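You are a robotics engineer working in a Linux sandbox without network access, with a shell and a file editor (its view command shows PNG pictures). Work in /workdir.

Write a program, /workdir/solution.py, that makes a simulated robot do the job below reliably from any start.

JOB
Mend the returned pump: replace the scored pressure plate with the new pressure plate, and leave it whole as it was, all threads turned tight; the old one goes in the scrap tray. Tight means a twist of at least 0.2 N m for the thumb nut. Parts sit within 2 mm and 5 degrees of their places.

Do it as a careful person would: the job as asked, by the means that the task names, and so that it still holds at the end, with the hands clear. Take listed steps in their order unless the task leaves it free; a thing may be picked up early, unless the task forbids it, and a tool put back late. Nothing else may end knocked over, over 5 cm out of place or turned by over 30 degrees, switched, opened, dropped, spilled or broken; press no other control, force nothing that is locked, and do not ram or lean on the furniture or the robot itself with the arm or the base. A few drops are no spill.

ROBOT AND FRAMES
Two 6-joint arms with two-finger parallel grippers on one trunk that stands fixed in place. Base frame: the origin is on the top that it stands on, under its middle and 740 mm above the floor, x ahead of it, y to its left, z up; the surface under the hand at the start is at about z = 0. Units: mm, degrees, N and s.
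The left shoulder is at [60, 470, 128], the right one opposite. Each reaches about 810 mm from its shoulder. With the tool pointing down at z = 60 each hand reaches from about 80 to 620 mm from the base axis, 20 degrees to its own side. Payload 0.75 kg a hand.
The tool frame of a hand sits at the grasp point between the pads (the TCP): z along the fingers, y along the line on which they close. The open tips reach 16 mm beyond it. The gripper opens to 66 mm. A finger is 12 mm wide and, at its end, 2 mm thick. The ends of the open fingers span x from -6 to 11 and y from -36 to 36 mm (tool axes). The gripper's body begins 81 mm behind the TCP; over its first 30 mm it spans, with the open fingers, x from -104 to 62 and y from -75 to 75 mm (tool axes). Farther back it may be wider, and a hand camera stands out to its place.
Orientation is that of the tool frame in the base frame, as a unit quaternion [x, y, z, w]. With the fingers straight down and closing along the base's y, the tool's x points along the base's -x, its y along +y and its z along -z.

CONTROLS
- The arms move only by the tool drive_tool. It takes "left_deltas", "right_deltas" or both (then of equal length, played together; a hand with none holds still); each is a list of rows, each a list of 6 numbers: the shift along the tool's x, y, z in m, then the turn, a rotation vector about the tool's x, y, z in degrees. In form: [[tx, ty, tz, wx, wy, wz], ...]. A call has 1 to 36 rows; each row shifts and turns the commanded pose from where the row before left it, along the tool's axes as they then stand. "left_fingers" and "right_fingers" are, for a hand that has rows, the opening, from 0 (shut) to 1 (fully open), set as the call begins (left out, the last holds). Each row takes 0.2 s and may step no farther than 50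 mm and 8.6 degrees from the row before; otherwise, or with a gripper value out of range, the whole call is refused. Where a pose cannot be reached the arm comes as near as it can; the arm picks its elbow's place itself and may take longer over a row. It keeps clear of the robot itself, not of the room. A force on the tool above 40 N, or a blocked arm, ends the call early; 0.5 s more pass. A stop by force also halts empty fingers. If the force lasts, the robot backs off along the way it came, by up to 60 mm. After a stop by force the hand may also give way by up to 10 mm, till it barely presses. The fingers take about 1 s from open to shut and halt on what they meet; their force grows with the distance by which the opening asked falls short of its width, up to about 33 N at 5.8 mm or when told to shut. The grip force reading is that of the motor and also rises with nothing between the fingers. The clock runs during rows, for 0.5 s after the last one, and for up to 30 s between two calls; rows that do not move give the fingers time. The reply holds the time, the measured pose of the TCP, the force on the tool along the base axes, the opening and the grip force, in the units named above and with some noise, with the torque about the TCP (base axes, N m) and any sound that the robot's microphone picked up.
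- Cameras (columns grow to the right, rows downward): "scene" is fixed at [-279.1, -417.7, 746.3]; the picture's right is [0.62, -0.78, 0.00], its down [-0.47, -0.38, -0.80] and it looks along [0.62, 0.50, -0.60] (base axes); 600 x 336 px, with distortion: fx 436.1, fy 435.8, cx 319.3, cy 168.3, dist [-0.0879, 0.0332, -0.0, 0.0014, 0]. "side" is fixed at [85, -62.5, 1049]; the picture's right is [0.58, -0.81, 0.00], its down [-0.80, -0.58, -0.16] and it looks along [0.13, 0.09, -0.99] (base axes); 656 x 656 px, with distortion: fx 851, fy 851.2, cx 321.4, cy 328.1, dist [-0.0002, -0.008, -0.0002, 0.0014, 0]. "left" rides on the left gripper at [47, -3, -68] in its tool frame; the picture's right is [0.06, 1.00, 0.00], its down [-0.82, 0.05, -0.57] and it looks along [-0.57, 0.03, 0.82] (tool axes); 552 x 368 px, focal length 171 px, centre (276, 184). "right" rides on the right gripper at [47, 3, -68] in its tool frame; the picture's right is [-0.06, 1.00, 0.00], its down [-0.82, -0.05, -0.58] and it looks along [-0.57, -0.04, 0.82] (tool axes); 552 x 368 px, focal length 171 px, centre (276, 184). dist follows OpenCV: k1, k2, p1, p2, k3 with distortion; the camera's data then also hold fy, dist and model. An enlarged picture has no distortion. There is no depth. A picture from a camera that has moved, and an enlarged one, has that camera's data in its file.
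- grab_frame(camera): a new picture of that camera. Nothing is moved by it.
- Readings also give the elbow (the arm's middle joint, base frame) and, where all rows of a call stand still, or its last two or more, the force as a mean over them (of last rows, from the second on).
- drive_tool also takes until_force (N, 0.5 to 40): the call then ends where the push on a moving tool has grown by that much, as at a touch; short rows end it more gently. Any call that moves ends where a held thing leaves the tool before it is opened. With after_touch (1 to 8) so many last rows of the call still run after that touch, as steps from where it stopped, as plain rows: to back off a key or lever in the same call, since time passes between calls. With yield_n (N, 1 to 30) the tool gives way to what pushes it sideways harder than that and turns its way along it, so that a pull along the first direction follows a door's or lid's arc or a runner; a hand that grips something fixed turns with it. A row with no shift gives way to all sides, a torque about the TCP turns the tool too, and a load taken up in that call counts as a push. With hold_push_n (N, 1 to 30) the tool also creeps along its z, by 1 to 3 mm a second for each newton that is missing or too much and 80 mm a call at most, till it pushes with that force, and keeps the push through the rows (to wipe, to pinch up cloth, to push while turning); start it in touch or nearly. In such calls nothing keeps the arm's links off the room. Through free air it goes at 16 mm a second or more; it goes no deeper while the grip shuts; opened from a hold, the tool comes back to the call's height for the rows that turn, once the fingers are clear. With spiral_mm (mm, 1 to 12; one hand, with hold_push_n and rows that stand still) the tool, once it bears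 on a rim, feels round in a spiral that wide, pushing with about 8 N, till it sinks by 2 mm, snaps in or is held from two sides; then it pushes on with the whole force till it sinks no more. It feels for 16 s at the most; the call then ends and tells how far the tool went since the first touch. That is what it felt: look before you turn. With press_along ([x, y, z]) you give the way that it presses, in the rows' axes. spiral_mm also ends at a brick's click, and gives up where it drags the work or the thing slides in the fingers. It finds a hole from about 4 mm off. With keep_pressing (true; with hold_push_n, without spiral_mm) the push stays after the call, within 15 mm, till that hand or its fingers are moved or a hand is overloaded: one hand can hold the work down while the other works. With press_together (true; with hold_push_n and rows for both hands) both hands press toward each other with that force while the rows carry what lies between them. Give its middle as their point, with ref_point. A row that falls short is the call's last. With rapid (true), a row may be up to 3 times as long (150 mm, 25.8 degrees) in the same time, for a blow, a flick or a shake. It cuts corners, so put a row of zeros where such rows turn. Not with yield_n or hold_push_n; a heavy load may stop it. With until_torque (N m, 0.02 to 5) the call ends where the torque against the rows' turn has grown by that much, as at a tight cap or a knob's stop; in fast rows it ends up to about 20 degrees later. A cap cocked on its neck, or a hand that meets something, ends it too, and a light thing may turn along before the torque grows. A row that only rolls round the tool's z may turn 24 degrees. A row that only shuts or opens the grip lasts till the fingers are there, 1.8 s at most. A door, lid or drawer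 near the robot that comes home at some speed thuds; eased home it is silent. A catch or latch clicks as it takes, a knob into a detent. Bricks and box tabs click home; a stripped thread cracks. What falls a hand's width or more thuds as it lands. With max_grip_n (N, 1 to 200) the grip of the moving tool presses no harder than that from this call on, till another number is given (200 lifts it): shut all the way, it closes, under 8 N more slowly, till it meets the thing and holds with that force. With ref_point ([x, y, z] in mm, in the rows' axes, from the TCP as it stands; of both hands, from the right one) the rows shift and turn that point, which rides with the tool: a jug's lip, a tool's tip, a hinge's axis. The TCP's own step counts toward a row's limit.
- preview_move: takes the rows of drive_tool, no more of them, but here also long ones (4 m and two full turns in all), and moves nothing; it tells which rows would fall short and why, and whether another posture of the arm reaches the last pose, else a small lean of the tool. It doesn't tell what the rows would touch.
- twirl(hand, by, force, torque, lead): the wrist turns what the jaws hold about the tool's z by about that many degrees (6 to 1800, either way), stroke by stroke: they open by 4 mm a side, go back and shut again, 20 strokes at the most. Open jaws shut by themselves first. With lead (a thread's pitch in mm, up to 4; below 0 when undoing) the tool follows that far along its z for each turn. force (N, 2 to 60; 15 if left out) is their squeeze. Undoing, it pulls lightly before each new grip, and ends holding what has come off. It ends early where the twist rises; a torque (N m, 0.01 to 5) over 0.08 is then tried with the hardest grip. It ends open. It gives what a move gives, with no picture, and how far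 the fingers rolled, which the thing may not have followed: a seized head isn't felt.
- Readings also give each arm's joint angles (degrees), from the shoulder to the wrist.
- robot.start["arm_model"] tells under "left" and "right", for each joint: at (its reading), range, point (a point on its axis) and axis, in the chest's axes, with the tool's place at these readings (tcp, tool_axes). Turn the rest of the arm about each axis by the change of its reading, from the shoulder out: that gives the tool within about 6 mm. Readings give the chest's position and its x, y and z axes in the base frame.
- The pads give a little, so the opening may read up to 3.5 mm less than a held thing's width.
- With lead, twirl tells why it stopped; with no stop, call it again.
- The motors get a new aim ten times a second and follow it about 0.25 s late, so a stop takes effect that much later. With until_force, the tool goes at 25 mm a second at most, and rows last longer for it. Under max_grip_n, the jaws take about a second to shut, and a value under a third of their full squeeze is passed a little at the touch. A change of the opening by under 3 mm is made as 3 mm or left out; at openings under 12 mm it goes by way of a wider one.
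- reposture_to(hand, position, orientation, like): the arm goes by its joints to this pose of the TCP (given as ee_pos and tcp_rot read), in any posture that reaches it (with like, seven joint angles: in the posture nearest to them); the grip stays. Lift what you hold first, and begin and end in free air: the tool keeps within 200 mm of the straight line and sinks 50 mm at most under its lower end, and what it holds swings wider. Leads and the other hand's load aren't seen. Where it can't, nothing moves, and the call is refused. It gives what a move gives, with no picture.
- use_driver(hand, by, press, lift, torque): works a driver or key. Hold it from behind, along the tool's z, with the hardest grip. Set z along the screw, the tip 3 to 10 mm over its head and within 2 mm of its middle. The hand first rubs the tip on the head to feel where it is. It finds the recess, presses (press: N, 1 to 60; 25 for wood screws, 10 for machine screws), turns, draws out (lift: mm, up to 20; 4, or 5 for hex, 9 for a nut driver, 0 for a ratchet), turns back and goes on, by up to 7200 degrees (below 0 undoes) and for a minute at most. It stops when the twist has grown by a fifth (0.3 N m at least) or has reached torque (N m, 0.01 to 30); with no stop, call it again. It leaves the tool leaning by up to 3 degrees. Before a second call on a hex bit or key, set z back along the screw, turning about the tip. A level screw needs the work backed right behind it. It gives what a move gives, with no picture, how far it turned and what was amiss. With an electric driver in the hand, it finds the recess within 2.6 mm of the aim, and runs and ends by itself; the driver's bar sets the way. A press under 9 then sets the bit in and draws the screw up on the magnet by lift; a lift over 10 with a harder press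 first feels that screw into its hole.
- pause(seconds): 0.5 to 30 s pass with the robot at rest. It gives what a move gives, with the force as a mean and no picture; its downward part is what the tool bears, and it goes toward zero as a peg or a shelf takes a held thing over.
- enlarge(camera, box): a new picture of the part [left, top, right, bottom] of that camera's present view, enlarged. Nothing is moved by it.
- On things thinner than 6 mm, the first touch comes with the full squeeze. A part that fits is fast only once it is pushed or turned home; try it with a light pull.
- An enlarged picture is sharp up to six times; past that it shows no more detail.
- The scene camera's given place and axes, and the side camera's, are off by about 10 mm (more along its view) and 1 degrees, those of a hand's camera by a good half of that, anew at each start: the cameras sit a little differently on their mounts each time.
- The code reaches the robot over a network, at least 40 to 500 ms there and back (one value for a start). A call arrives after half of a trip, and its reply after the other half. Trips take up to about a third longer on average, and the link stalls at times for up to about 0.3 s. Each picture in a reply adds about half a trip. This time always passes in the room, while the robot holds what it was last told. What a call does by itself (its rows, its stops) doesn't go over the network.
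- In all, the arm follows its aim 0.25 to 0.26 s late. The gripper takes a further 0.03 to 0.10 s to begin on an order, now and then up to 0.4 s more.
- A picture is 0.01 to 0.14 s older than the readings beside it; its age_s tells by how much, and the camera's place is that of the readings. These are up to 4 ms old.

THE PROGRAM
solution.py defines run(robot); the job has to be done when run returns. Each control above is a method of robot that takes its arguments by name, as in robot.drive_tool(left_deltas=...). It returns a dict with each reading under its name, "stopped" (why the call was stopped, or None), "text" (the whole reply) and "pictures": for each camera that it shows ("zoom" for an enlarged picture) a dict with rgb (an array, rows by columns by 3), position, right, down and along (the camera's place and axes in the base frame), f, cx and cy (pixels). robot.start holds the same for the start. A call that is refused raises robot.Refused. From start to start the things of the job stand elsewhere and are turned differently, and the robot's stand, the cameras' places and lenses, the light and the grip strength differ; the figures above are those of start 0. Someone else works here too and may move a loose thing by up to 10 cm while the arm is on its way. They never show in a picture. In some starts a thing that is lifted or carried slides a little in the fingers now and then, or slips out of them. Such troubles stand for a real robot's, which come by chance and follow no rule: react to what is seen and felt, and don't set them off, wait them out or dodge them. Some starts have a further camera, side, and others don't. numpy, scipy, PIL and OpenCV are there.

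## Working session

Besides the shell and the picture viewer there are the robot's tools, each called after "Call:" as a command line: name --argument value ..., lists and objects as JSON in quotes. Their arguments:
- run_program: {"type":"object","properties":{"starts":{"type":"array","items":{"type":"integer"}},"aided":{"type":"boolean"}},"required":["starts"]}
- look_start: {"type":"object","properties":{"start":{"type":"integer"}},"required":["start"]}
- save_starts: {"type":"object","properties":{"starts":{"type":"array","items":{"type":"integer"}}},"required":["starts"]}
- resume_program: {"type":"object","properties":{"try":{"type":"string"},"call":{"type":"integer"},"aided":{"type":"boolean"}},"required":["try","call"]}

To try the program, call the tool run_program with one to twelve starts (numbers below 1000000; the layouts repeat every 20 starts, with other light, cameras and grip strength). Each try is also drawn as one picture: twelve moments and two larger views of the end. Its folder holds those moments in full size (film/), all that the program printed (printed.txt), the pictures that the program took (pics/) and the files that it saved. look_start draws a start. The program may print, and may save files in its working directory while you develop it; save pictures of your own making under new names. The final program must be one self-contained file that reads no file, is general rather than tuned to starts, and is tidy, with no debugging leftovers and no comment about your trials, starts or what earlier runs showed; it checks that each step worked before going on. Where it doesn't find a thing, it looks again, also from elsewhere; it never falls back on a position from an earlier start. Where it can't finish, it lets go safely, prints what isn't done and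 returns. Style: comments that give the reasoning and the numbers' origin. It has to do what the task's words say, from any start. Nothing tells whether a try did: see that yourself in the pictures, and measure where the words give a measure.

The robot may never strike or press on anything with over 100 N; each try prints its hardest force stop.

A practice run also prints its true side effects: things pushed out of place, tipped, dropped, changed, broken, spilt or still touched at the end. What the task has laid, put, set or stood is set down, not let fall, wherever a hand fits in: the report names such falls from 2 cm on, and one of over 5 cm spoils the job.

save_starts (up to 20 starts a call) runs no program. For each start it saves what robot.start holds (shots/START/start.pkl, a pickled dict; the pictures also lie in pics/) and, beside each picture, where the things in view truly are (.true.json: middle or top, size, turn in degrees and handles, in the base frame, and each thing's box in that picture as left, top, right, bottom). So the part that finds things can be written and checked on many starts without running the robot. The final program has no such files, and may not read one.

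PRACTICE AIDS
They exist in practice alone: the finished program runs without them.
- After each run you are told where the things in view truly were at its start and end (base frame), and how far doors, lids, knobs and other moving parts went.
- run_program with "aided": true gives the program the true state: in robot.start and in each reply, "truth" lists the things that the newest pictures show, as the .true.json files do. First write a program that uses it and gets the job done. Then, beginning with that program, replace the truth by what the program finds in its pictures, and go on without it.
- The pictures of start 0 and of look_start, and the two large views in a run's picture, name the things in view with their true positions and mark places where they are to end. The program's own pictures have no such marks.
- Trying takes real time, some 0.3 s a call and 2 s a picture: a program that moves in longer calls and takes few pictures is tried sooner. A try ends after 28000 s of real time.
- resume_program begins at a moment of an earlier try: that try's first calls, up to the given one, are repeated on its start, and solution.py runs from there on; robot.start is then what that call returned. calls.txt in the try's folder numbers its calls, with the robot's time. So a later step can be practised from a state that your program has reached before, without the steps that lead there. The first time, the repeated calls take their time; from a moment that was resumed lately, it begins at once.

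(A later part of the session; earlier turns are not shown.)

View /workdir/dev/m1.png

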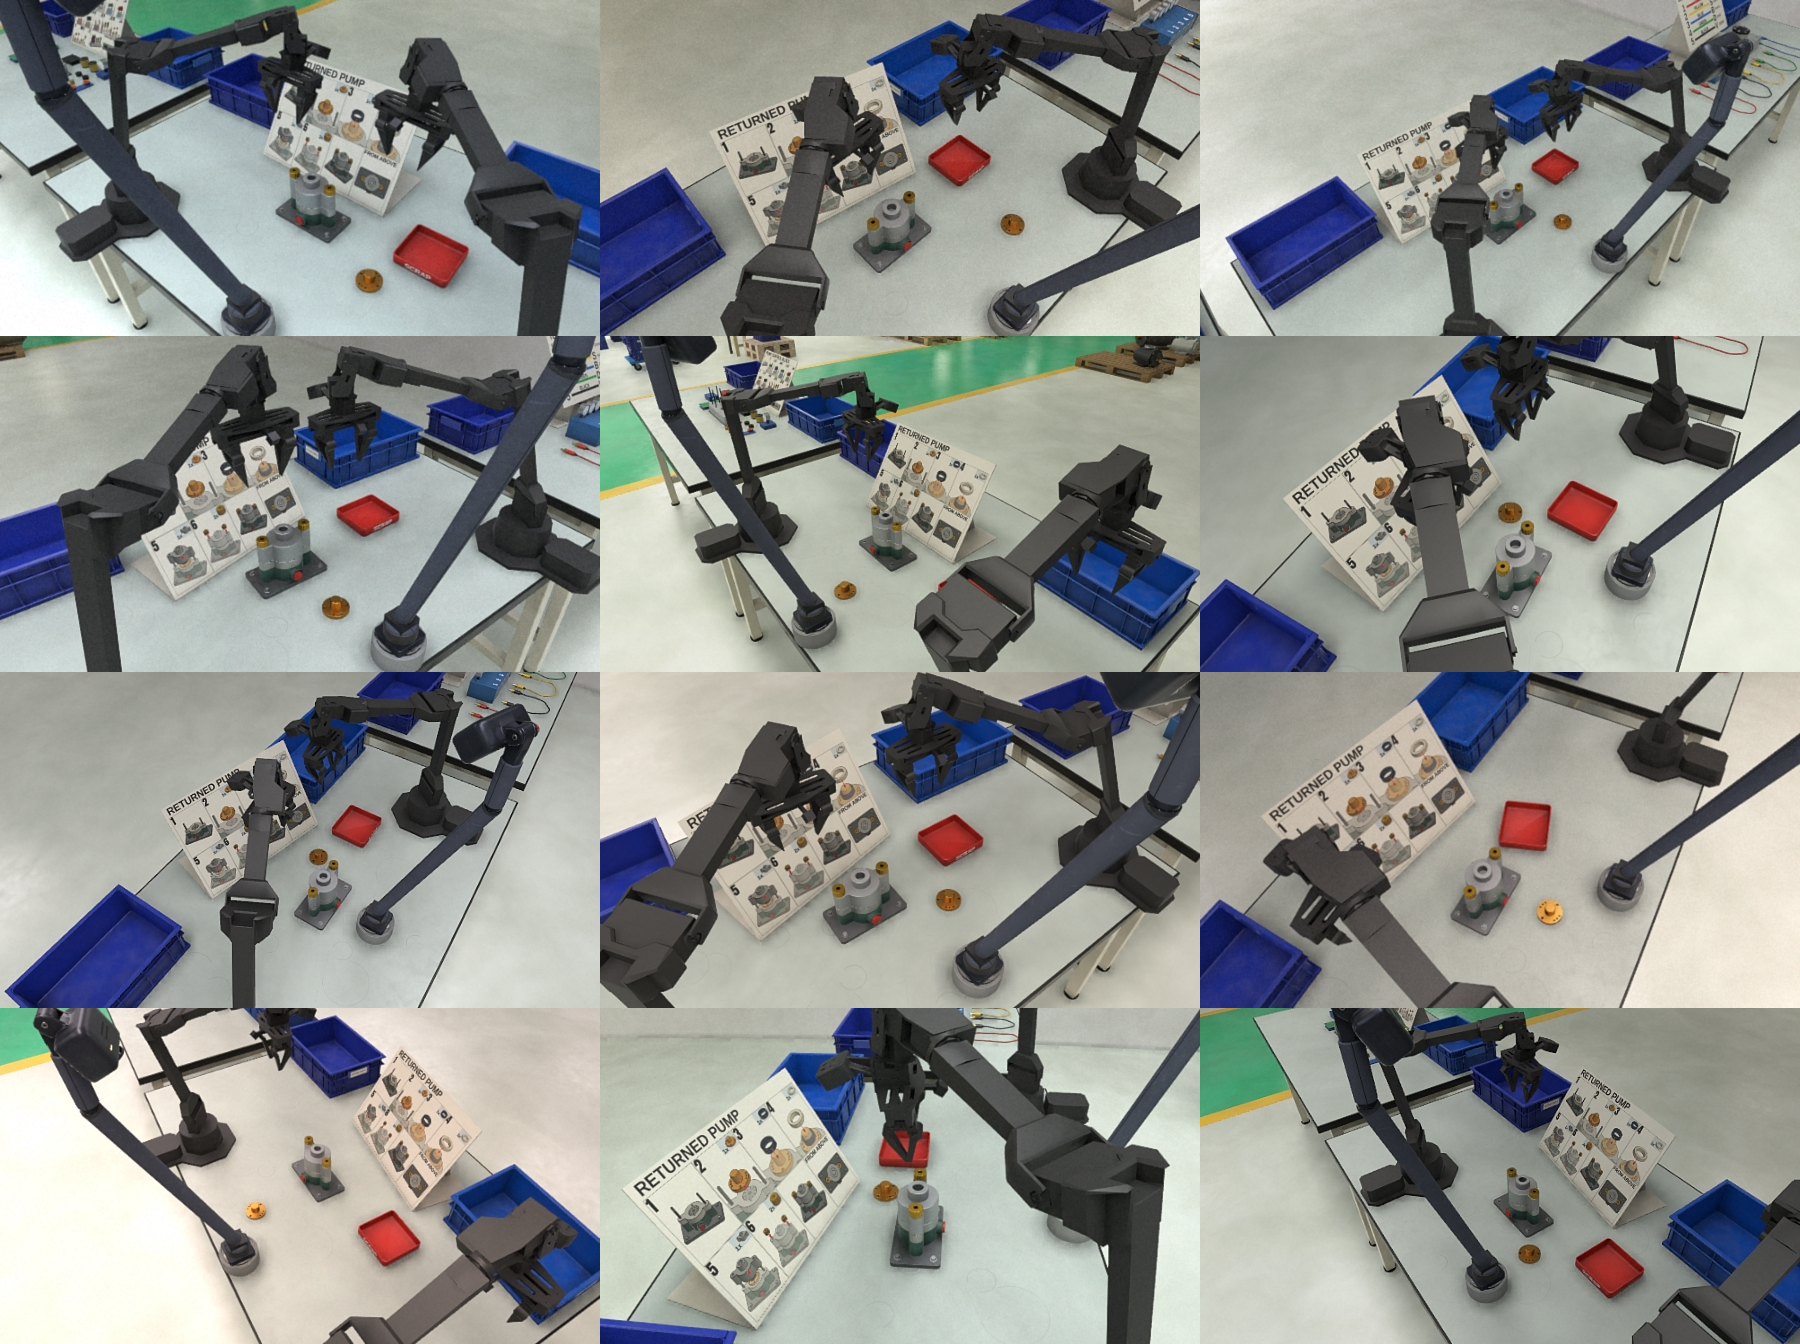

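View /workdir/dev/m2.png

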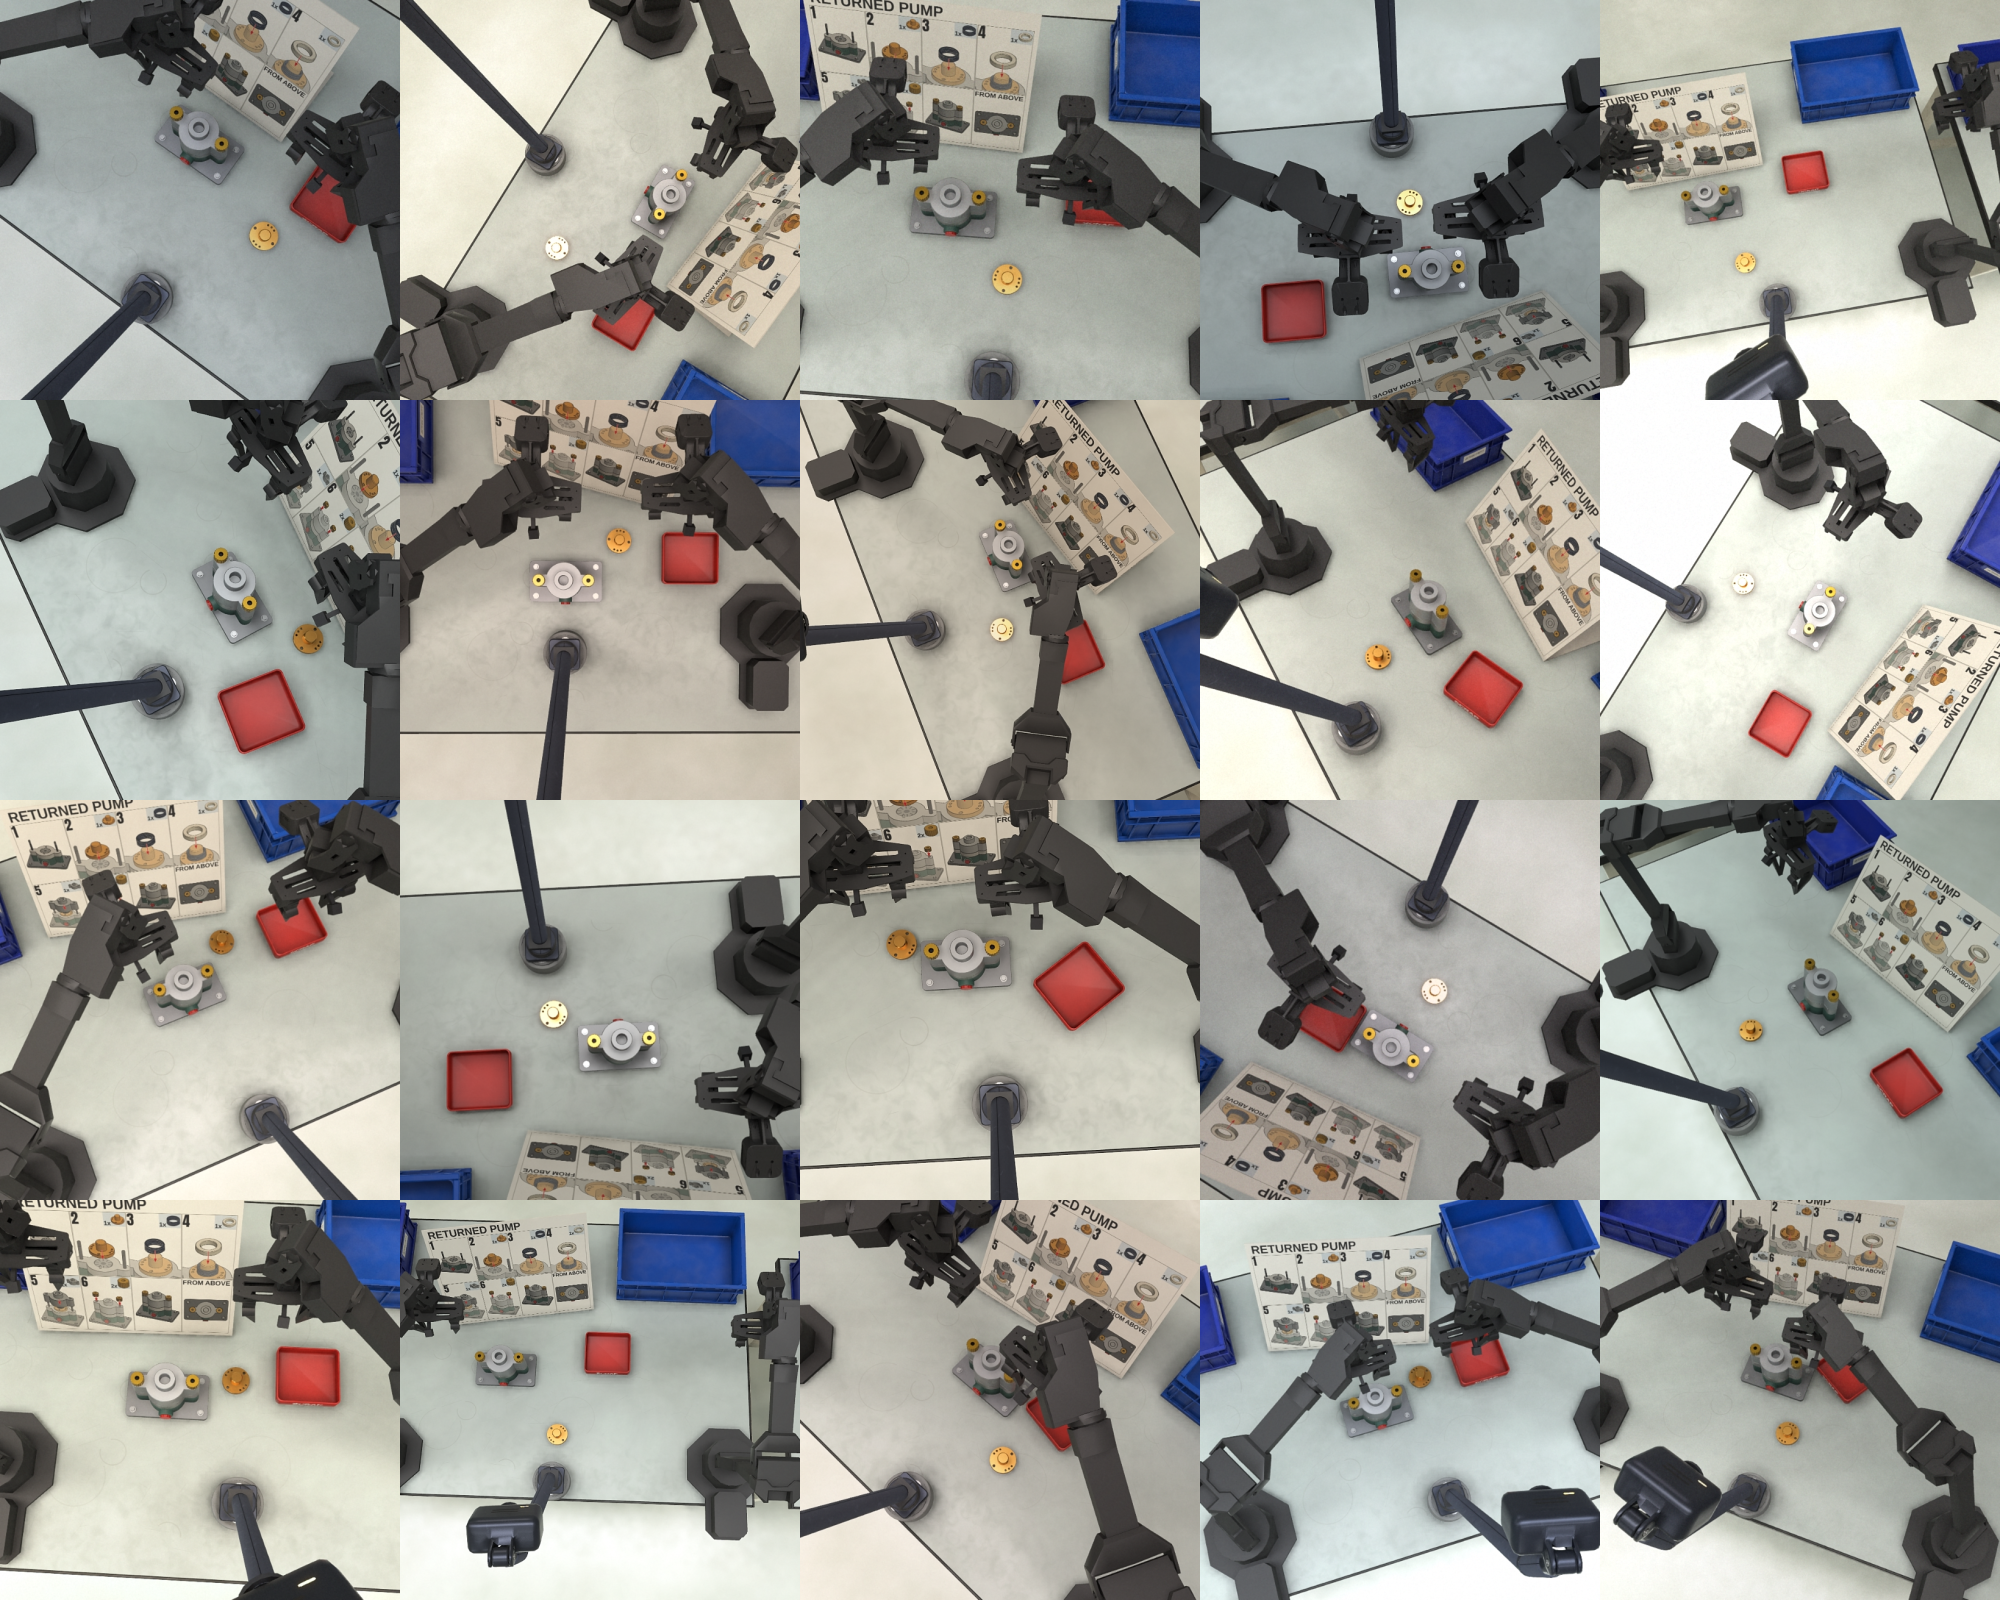

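```bash
cd /workdir; cat shots/14/pics/000_side.true.json; echo; cat shots/14/pics/000_scene.true.json; cat > solution.py <<'EOF'
import numpy as np, cv2
def run(robot):
    def z(cam, box, name):
        r = robot.enlarge(camera=cam, box=[int(b) for b in box])
        p = r['pictures']['zoom']
        print(name, r['text'], {k:(v if k!='rgb' else v.shape) for k,v in p.items()}, list(r))
        cv2.imwrite(name+'.png', p['rgb'][...,::-1])
    print(robot.start['truth'])
    z('side',[400,20,656,290],'leaf')
    z('side',[440,50,560,170],'leaf1')
    z('side',[520,100,650,230],'leaf2')
    z('side',[400,120,530,250],'leaf3')
    z('side',[300,250,430,390],'pump')
    z('side',[215,345,280,410],'plate')
    r = robot.drive_tool(left_deltas=[[0,0,0,0,0,0]])
    print(r['text'], list(r), list(r['pictures']))
    r = robot.grab_frame(camera='left')
    print(r['text'], list(r), list(r['pictures']))
    z('left',[184,60,368,244],'lz')
    z('left',[0,0,552,368],'lz2')
EOF
```

```text
{"time_s": 0.0, "things": [{"name": "new pressure plate", "centre": [125.0, 169.0, 15.0], "size": [57.0, 57.0, 30.0], "yaw": -122.0, "tilt": 0, "foot_top_z": [0.0, 30.0], "box": [228, 360, 266, 396]}, {"name": "pump cover", "centre": [315.0, 150.0, 97.0], "size": [130.0, 77.0, 61.0], "yaw": -90.0, "tilt": 0, "foot_top_z": [66.0, 127.0], "box": [335, 271, 391, 345]}, {"name": "thumb nut", "centre": [315.0, 202.0, 115.0], "size": [25.0, 25.0, 16.0], "yaw": -90.0, "tilt": 0, "foot_top_z": [107.0, 123.0], "box": [335, 260, 353, 280]}, {"name": "thumb nut", "centre": [315.0, 98.0, 115.0], "size": [25.0, 25.0, 16.0], "yaw": -90.0, "tilt": 0, "foot_top_z": [107.0, 123.0], "box": [373, 312, 392, 332]}, {"name": "scrap", "top": [370.0, -140.0, 4.0], "size": [124.0, 114.0], "yaw": -90.0}, {"name": "leaflet",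 "centre": [597.0, 136.0, 133.0], "size": [420.0, 193.0, 265.0], "yaw": -78.0, "tilt": 0, "foot_top_z": [0.0, 265.0], "box": [376, 57, 657, 382]}]}
{"time_s": 0.0, "things": [{"name": "new pressure plate", "centre": [125.0, 169.0, 15.0], "size": [57.0, 57.0, 30.0], "yaw": -122.0, "tilt": 0, "foot_top_z": [0.0, 30.0], "box": [282, 262, 310, 287]}, {"name": "pump cover", "centre": [315.0, 150.0, 97.0], "size": [130.0, 77.0, 61.0], "yaw": -90.0, "tilt": 0, "foot_top_z": [66.0, 127.0], "box": [247, 167, 303, 205]}, {"name": "thumb nut", "centre": [315.0, 202.0, 115.0], "size": [25.0, 25.0, 16.0], "yaw": -90.0, "tilt": 0, "foot_top_z": [107.0, 123.0], "box": [246, 176, 258, 188]}, {"name": "thumb nut", "centre": [315.0, 98.0, 115.0], "size": [25.0, 25.0, 16.0], "yaw": -90.0, "tilt": 0, "foot_top_z": [107.0, 123.0], "box": [291, 166, 303, 178]}, {"name": "scrap", "top": [370.0, -140.0, 4.0], "size": [124.0, 114.0], "yaw": -90.0}, {"name": "leaflet", "centre": [597.0, 136.0, 133.0], "size": [420.0, 193.0, 265.0], "yaw": -78.0, "tilt": 0, "foot_top_z": [0.0, 265.0], "box": [163, 44, 333, 195]}]}
```

Call:
run_program --starts '[14]' --aided true

```text
start 14: the program ran to its end; ended at 3 s after 10 calls; force stops 0; side effects: none; picture: runs/002_start14/film.png
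truly, at the start (base frame, mm): new pressure plate middle [125.0, 169.0, 15.0], turned -122.0 degrees; pump cover middle [315.0, 150.0, 97.0], turned -90.0 degrees; thumb nut middle [315.0, 202.0, 115.0], turned -90.0 degrees; thumb nut middle [315.0, 98.0, 115.0], turned -90.0 degrees; scrap top [370.0, -140.0, 4.0], turned -90.0 degrees; leaflet middle [597.0, 136.0, 133.0], turned -78.0 degrees
truly, at the end (base frame, mm): new pressure plate middle [125.0, 169.0, 15.0], turned -122.0 degrees; pump cover middle [315.0, 150.0, 97.0], turned -90.0 degrees; thumb nut middle [315.0, 202.0, 115.0], turned -90.0 degrees; thumb nut middle [315.0, 98.0, 115.0], turned -90.0 degrees; scrap top [370.0, -140.0, 4.0], turned -90.0 degrees; leaflet middle [597.0, 136.0, 133.0], turned -78.0 degrees
cy of its own {'position': array([ -39. , -301.6, 1036.3]), 'right': array([ 0.8518, -0.5239,  0.    ]), 'down': array([-0.4579, -0.7445, -0.4859]), 'along': array([ 0.2546,  0.4138, -0.874 ]), 'f': 7486.9, 'cx': 1073.4, 'cy': -170.3, 'age_s': 0.089, 'rgb': (656, 656, 3)} ['stopped', 'text', '10.08 times; it has an f, cx and cy of its own', 'truth', 'pictures']
t: 2.5
left_ee_pos: [335.7, 337.6, 277.7]
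left_tcp_rot: [0.001, 1.0, 0.003, -0.005]
left_wrist_force: [-0.6, -0.1, 0.4]
left_mean force: [0.41, -0.37, -0.11]
left_moment: [-0.03, -0.01, -0.01]
left_gripper_width: 65.9
left_grip_force: 0.1
left_joint angles: [25.7, -9.0, 0.0, 90.7, 0.0, 99.1, 25.5]
left_elbow: [70.9, 465.0, 434.0]
right_ee_pos: [300.6, -469.7, 324.9]
right_tcp_rot: [0.001, 1.0, 0.002, -0.006]
right_wrist_force: [0.1, -0.1, 0.0]
right_mean force: [-0.06, 0.45, -0.23]
right_moment: [-0.01, -0.02, -0.04]
right_gripper_width: 65.9
right_grip_force: 0.0
right_joint angles: [-0.1, -19.1, 0.0, 90.9, 0.2, 109.0, 0.1]
right_elbow: [18.1, -470.0, 431.1]
left joints allow a turn about the tool's z of: [200.0, -150.0]
chest position: [0.0, 0.0, 127.9]
chest axes: [[1.0, 0.0, 0.0], [0.0, 1.0, 0.0], [0.0, 0.0, 1.0]] ['stopped', 'text', 't', 'left_ee_pos', 'left_tcp_rot', 'left_wrist_force', 'left_mean force', 'left_moment', 'left_gripper_width', 'left_grip_force', 'left_joint angles', 'left_elbow', 'right_ee_pos', 'right_tcp_rot', 'right_wrist_force', 'right_mean force', 'right_moment', 'right_gripper_width', 'right_grip_force', 'right_joint angles', 'right_elbow', "left joints allow a turn about the tool's z of", 'chest position', 'chest axes', 'truth', 'pictures'] []
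taken ['stopped', 'text', 'taken', 'truth', 'pictures'] ['left']
lz 2.00 times; it has an f, cx and cy of its own {'position': array([289. , 333.1, 347.8]), 'right': array([-0.058 ,  0.9983,  0.0058]), 'down': array([0.8236, 0.0447, 0.5654]), 'along': array([ 0.5642,  0.0375, -0.8248]), 'f': 342.7, 'cx': 276.0, 'cy': 248.0, 'age_s': 0.107, 'rgb': (368, 552, 3)} ['stopped', 'text', '2.00 times; it has an f, cx and cy of its own', 'truth', 'pictures']
lz2 1.00 times; it has an f, cx and cy of its own {'position': array([289. , 333.1, 347.8]), 'right': array([-0.058 ,  0.9983,  0.0058]), 'down': array([0.8236, 0.0447, 0.5654]), 'along': array([ 0.5642,  0.0375, -0.8247]), 'f': 171.4, 'cx': 276.0, 'cy': 184.0, 'age_s': 0.111, 'rgb': (368, 552, 3)} ['stopped', 'text', '1.00 times; it has an f, cx and cy of its own', 'truth', 'pictures']
```

```bash
cd /workdir; ls -R runs/002_start14; cat runs/002_start14/calls.txt; cd runs/002_start14; python3 -c "
import cv2,numpy as np
L=[cv2.resize(cv2.imread(n+'.png'),(656,656)) for n in ['leaf','leaf1','leaf2','leaf3','pump','plate']]
cv2.imwrite('/workdir/dev/m1.png',np.vstack([np.hstack(L[:3]),np.hstack(L[3:])]))
"
```

```text
runs/002_start14:
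calls.txt
film
film.png
leaf.png
leaf1.png
leaf2.png
leaf3.png
lz.png
lz2.png
pics
plate.png
printed.txt
pump.png
solution.py

runs/002_start14/film:
00_0s.png
01_0s.png
02_0s.png
03_0s.png
04_0s.png
05_0s.png
06_3s.png
07_3s.png
08_3s.png
09_3s.png
10_3s.png
11_3s.png

runs/002_start14/pics:
000_left.json
000_left.png
000_right.json
000_right.png
000_scene.json
000_scene.png
000_side.json
000_side.png
001_zoom.json
001_zoom.png
002_zoom.json
002_zoom.png
003_zoom.json
003_zoom.png
004_zoom.json
004_zoom.png
005_zoom.json
005_zoom.png
006_zoom.json
006_zoom.png
008_left.json
008_left.png
009_zoom.json
009_zoom.png
010_zoom.json
010_zoom.png
1 0.1 s enlarge
2 0.4 s enlarge
3 0.7 s enlarge
4 1.0 s enlarge
5 1.2 s enlarge
6 1.5 s enlarge
7 2.5 s drive_tool
8 2.7 s grab_frame
9 3.0 s enlarge
10 3.2 s enlarge
```

View /workdir/dev/m1.png

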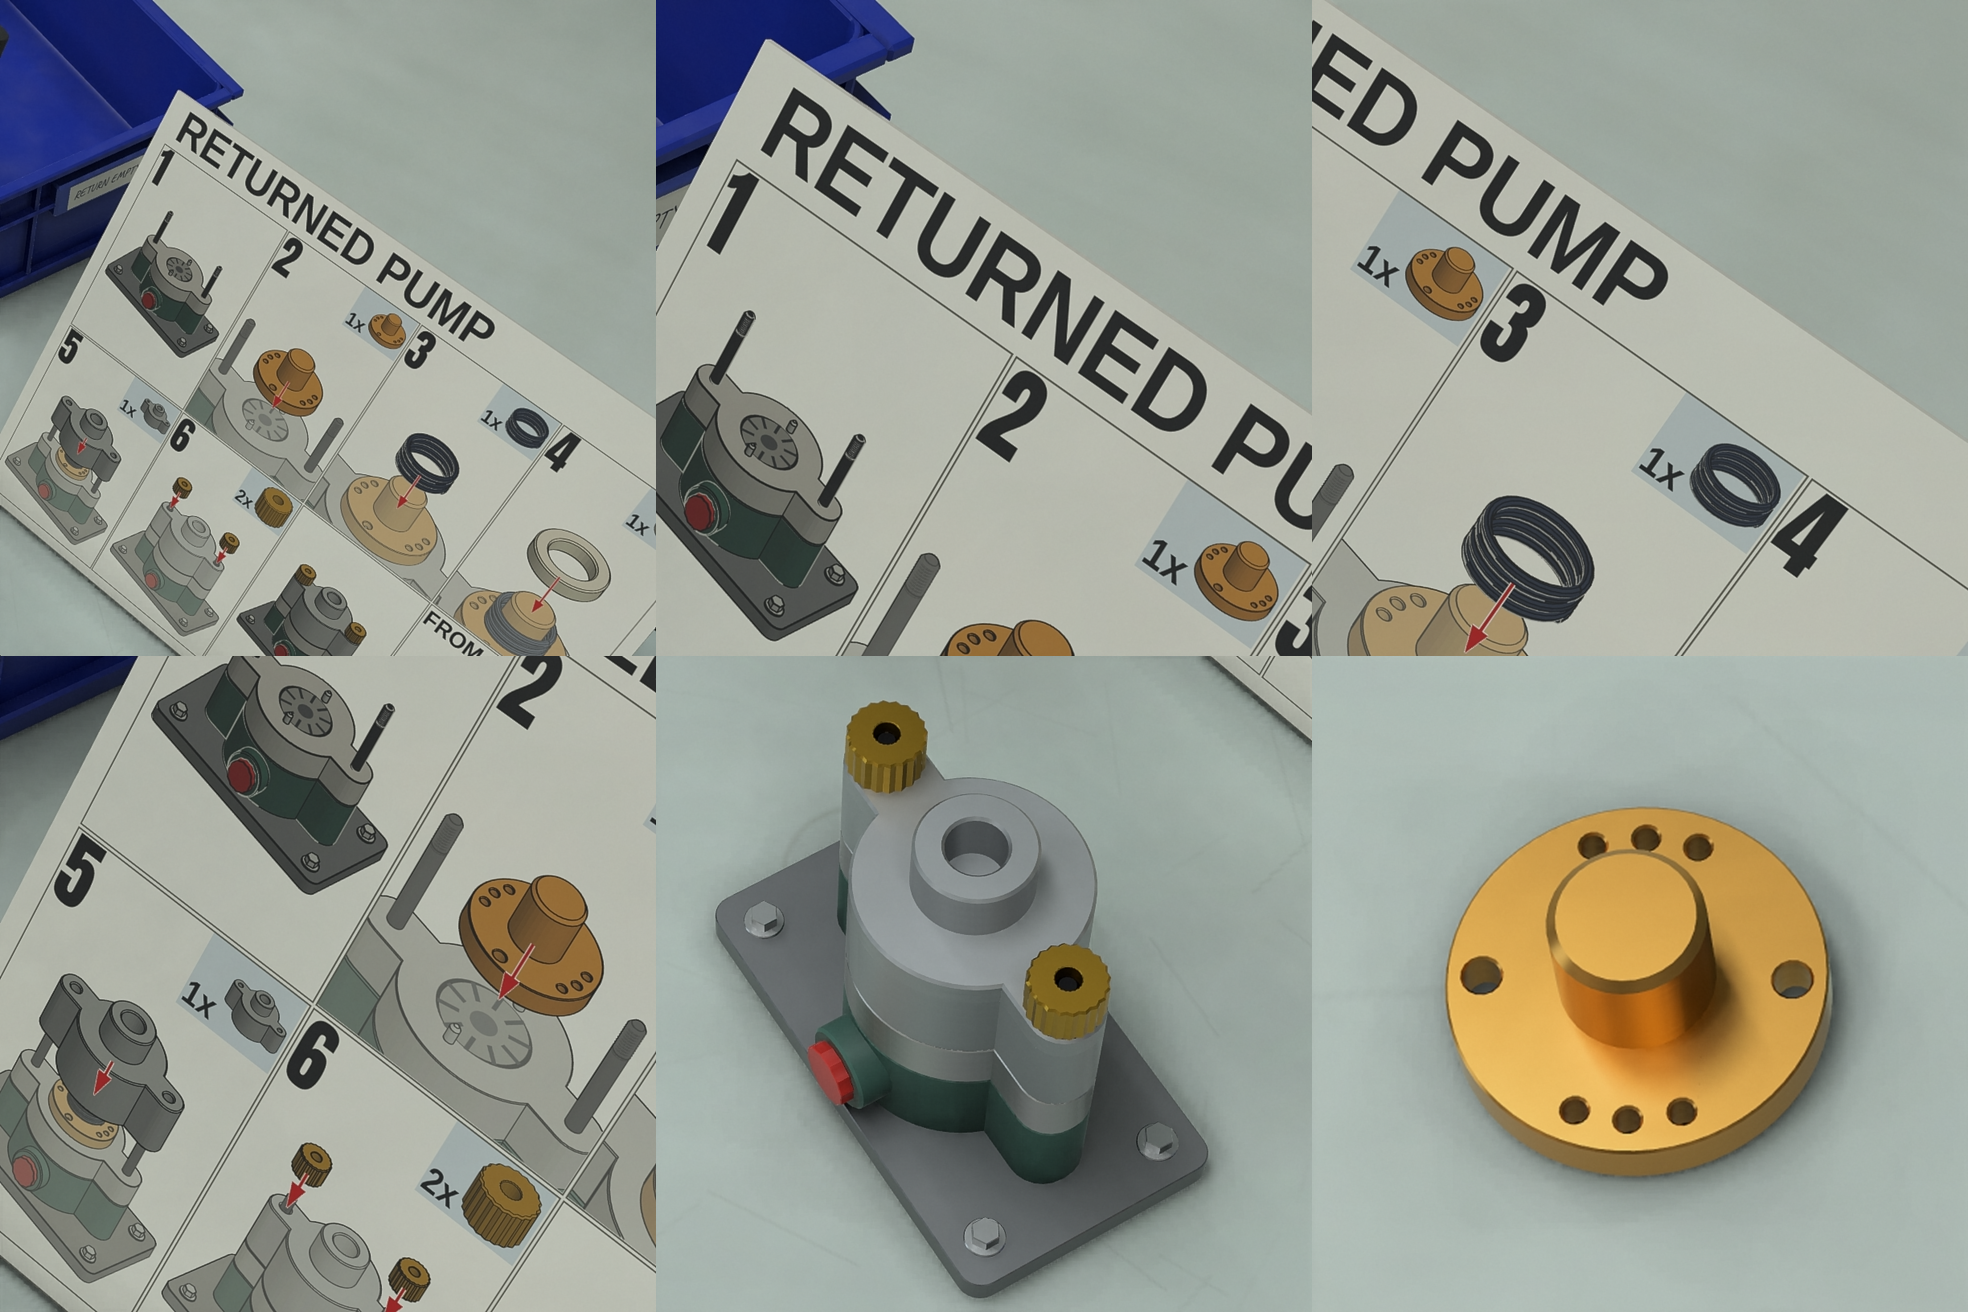

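```bash
cd /workdir; head -c 1500 runs/002_start14/printed.txt; cat > solution.py <<'EOF'
import numpy as np, cv2, pickle, os, time
from scipy.spatial.transform import Rotation as Rot
np.set_printoptions(precision=2, suppress=True, linewidth=200)
DOWN = np.array([[-1.,0,0],[0,1,0],[0,0,-1]])
def run(robot):
    print(os.getcwd(), os.path.exists('/workdir/dev'))
    st = {'r': robot.start}
    h='left'
    log=[]
    def pose():
        r=st['r']; return np.array(r[h+'_ee_pos']), Rot.from_quat(r[h+'_tcp_rot']).as_matrix()
    cmd=list(pose())
    def go(p,R,still=0,**kw):
        p=np.array(p,float)
        p0,R0=cmd
        rv=Rot.from_matrix(R0.T@R).as_rotvec()
        n=int(max(1,np.ceil(np.linalg.norm(p-p0)/25),np.ceil(np.degrees(np.linalg.norm(rv))/8)))
        rows=[];Rc=R0
        for i in range(n):
            rows.append(list(Rc.T@(p-p0)/n/1000)+list(np.degrees(rv)/n)); Rc=Rc@Rot.from_rotvec(rv/n).as_matrix()
        rows+= [[0]*6]*still
        r=robot.drive_tool(**{h+'_deltas':[[float(x) for x in q] for q in rows]},**kw); st['r']=r
        cmd[:]=[p,R]
        pm,Rm=pose()
        print('t',r['t'],'cmd',p,'err',pm-p,np.degrees(Rot.from_matrix(Rm@R.T).as_rotvec()),'F',r[h+'_wrist_force'],r[h+'_moment'],r[h+'_joint angles'],r['stopped'])
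    def pic(name,boxes=()):
        d={'r':{k:v for k,v in st['r'].items() if k!='pictures'},'name':name,'pics':[robot.grab_frame(camera=h)['pictures'][h]]}
        for b in boxes: d['pics'].append(robot.enlarge(camera=h,box=b)['pictures']['zoom'])
        log.append(d)
    B=[[138,30,414,214]]
    pic('s')
    go([315,100,220],DOWN); pic('a',B)
    go([315,100,170],DOWN); pic('b',B)
    go([315,100,170],DOWN,3)
    for i in range(6): go([315+i+1,100,170],DOWN)
    pic('c',B)
    for i in range(8): go([321-i-1,100,170],DOWN)
    pic('d',B)
    for i in range(6): go([313,100+i+1,170],DOWN)
    pic('e',B)
    for i in range(8): go([313,106-i-1,170],DOWN)
    pic('f',B)
    for i in range(6): go([313,98,170+i+1],DOWN)
    pic('g',B)
    for i in range(8): go([313,98,176-i-1],DOWN)
    pic('h',B)
    go([315,152,165],DOWN); pic('i',B)
    go([315,48,165],DOWN); pic('j',B)
    for a in (-45,-90,45):
        go([315,100,175],Rot.from_euler('z',a,degrees=True).as_matrix()@DOWN); pic('k%d'%a,B)
    go([200,250,175],DOWN)
    go([200,250,80],DOWN)
    for w in (1,0.5,0.25,0):
        go([200,250,80],DOWN,5,left_fingers=w); print(st['r']['left_gripper_width'],st['r']['left_grip_force']); pic('w%f'%w,[[184,120,368,243]])
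    pickle.dump(log,open('log.pkl','wb'))
EOF
```

```text
[{'name': 'new pressure plate', 'centre': [125.0, 169.0, 15.0], 'size': [57.0, 57.0, 30.0], 'yaw': -122.0, 'tilt': 0, 'foot_top_z': [0.0, 30.0]}, {'name': 'pump cover', 'centre': [315.0, 150.0, 97.0], 'size': [130.0, 77.0, 61.0], 'yaw': -90.0, 'tilt': 0, 'foot_top_z': [66.0, 127.0]}, {'name': 'thumb nut', 'centre': [315.0, 202.0, 115.0], 'size': [25.0, 25.0, 16.0], 'yaw': -90.0, 'tilt': 0, 'foot_top_z': [107.0, 123.0]}, {'name': 'thumb nut', 'centre': [315.0, 98.0, 115.0], 'size': [25.0, 25.0, 16.0], 'yaw': -90.0, 'tilt': 0, 'foot_top_z': [107.0, 123.0]}, {'name': 'scrap', 'top': [370.0, -140.0, 4.0], 'size': [124.0, 114.0], 'yaw': -90.0}, {'name': 'leaflet', 'centre': [597.0, 136.0, 133.0], 'size': [420.0, 193.0, 265.0], 'yaw': -78.0, 'tilt': 0, 'foot_top_z': [0.0, 265.0]}]
leaf 2.43 times; it has an f, cx and cy of its own {'position': array([ -39. , -301.6, 1036.3]), 'right': array([ 0.8518, -0.5239,  0.    ]), 'down': array([-0.4579, -0.7445, -0.4859]), 'along': array([ 0.2546,  0.4138, -0.874 ]), 'f': 1804.6, 'cx': -158.6, 'cy': 748.4, 'age_s': 0.084, 'rgb': (656, 656, 3)} ['stopped', 'text', '2.43 times; it has an f, cx and cy of its own', 'truth', 'pictures']
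leaf1 5.47 times; it has an f, cx and cy of its own {'position': array([ -39. , -301.6, 1036.3]), 'right': array([ 0.8518, -0.5239,  0.    ]), 'down': array([-0.4579, -0.7445, -0.4859]), 'along': array([ 0.2546,  0.4138, -0.874 ]), 'f': 4058.6, 'cx': -646.9, 'cy': 1519.3, 'age_s': 0.099, 'rgb': (656, 656, 3)} ['st
```

Call:
run_program --starts '[0]' --aided true

```text
start 0: the program ran to its end; ended at 60 s after 91 calls; force stops 0; side effects: none; picture: runs/003_start0/film.png
truly, at the start (base frame, mm): new pressure plate middle [235.0, -118.0, 15.0], turned -7.0 degrees; pump cover middle [315.0, 100.0, 97.0], turned -90.0 degrees; thumb nut middle [315.0, 152.0, 115.0], turned -90.0 degrees; thumb nut middle [315.0, 48.0, 115.0], turned -90.0 degrees; scrap top [370.0, -190.0, 4.0], turned -90.0 degrees; leaflet middle [520.0, 170.0, 133.0], turned -92.0 degrees; scrap tray middle [370.0, -190.0, 14.0], turned -90.0 degrees
truly, at the end (base frame, mm): new pressure plate middle [235.0, -118.0, 15.0], turned -7.0 degrees; pump cover middle [315.0, 100.0, 97.0], turned -90.0 degrees; thumb nut middle [315.0, 152.0, 115.0], turned -90.0 degrees; thumb nut middle [315.0, 48.0, 115.0], turned -90.0 degrees; scrap top [370.0, -190.0, 4.0], turned -90.0 degrees; scrap tray middle [370.0, -190.0, 14.0], turned -90.0 degrees; leaflet middle [520.0, 170.0, 133.0], turned -92.0 degrees
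55.7] None
t 33.8 cmd [313.  98. 172.] err [0.3 0.7 2.2] [-0.11  0.    0.11] F [0.4, 0.1, 1.0] [0.08, 0.07, -0.03] [55.7, 18.1, 0.0, 75.9, 0.1, 86.0, 55.7] None
t 34.6 cmd [313.  98. 171.] err [0.6 0.2 2.9] [-0.23 -0.11  0.11] F [0.7, -2.2, 2.2] [0.07, 0.07, -0.03] [55.7, 18.1, 0.0, 75.9, 0.1, 85.8, 55.7] None
t 35.3 cmd [313.  98. 170.] err [0.9 0.  3.7] [-0.23 -0.23  0.11] F [0.9, -1.3, 1.9] [0.11, 0.08, -0.04] [55.7, 18.1, 0.0, 75.9, 0.1, 85.6, 55.7] None
t 36.1 cmd [313.  98. 169.] err [0.8 0.1 4.5] [-0.23 -0.23  0.11] F [1.1, -1.5, 2.8] [0.11, 0.07, -0.03] [55.7, 18.1, 0.0, 76.0, 0.1, 85.6, 55.7] None
t 36.9 cmd [313.  98. 168.] err [ 0.9 -0.1  4.3] [-0.46 -0.23  0.11] F [0.3, -0.2, 2.1] [0.08, 0.04, -0.01] [55.7, 18.1, 0.0, 76.2, 0.1, 85.3, 55.7] None
t 38.2 cmd [315. 152. 165.] err [ 1.4 -2.6 -3.3] [0.46 0.34 0.34] F [3.2, -4.7, 0.9] [0.07, 0.08, -0.02] [51.3, 11.2, 0.0, 88.3, 0.1, 81.2, 51.5] None
t 39.9 cmd [315.  48. 165.] err [-0.8  1.6  0.4] [-0.11  0.    0.  ] F [-2.7, 5.7, -2.7] [-0.11, 0.02, 0.01] [58.8, 27.4, 0.0, 62.9, 0.1, 89.7, 58.8] None
t 41.8 cmd [315. 100. 175.] err [ 0.5 -2.9 -6.1] [0.99 0.58 0.08] F [3.7, -5.9, 1.7] [0.1, 0.1, 0.01] [55.6, 19.6, 0.0, 74.6, 0.0, 86.9, 10.7] None
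t 43.8 cmd [315. 100. 175.] err [ 0.6 -1.5 -6.6] [0.89 0.73 0.16] F [3.7, -4.7, 1.1] [0.03, 0.02, 0.03] [55.4, 19.4, 0.0, 75.0, 0.0, 86.7, -34.5] None
t 47.9 cmd [315. 100. 175.] err [ 0.8 -1.4 -6.2] [ 0.65  0.52 -0.08] F [2.0, -3.6, 0.2] [-0.1, -0.04, 0.03] [55.4, 19.1, 0.0, 75.3, 0.1, 86.3, 100.3] None
t 50.3 cmd [200. 250. 175.] err [ 1.1 -1.9  0.6] [-0.23 -0.23  0.34] F [1.6, -3.1, 0.5] [-0.1, -0.03, 0.05] [57.6, -17.3, 0.0, 118.3, -0.1, 78.8, 57.9] None
t 51.6 cmd [200. 250.  80.] err [ 0.5 -1.9  5.3] [-0.57 -0.57  0.  ] F [-0.2, -1.3, 1.6] [0.06, 0.06, 0.05] [57.7, -11.3, 0.0, 131.1, -0.1, 59.5, 57.7] None
t 53.4 cmd [200. 250.  80.] err [ 0.1 -1.   3.8] [-0.46 -0.46  0.  ] F [0.4, -2.1, 1.5] [0.11, 0.06, -0.01] [57.7, -11.3, 0.0, 131.4, -0.1, 59.3, 57.7] None
66.0 0.1
t 55.8 cmd [200. 250.  80.] err [ 0.1 -0.7  3.3] [-0.46 -0.57  0.  ] F [0.4, -1.7, 1.1] [0.04, 0.07, 0.01] [57.7, -11.3, 0.0, 131.5, -0.1, 59.1, 57.7] None
33.0 0.1
t 58.0 cmd [200. 250.  80.] err [ 0.2 -0.7  3. ] [-0.46 -0.57  0.  ] F [0.6, 0.3, 2.5] [0.13, 0.08, 0.03] [57.7, -11.2, 0.0, 131.5, -0.1, 59.0, 57.7] None
16.1 0.1
t 60.1 cmd [200. 250.  80.] err [ 0.  -0.5  2.8] [-0.46 -0.57  0.  ] F [0.9, -0.5, 1.3] [0.0, 0.0, 0.02] [57.7, -11.2, 0.0, 131.6, -0.1, 59.0, 57.7] None
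0.0 25.7
```

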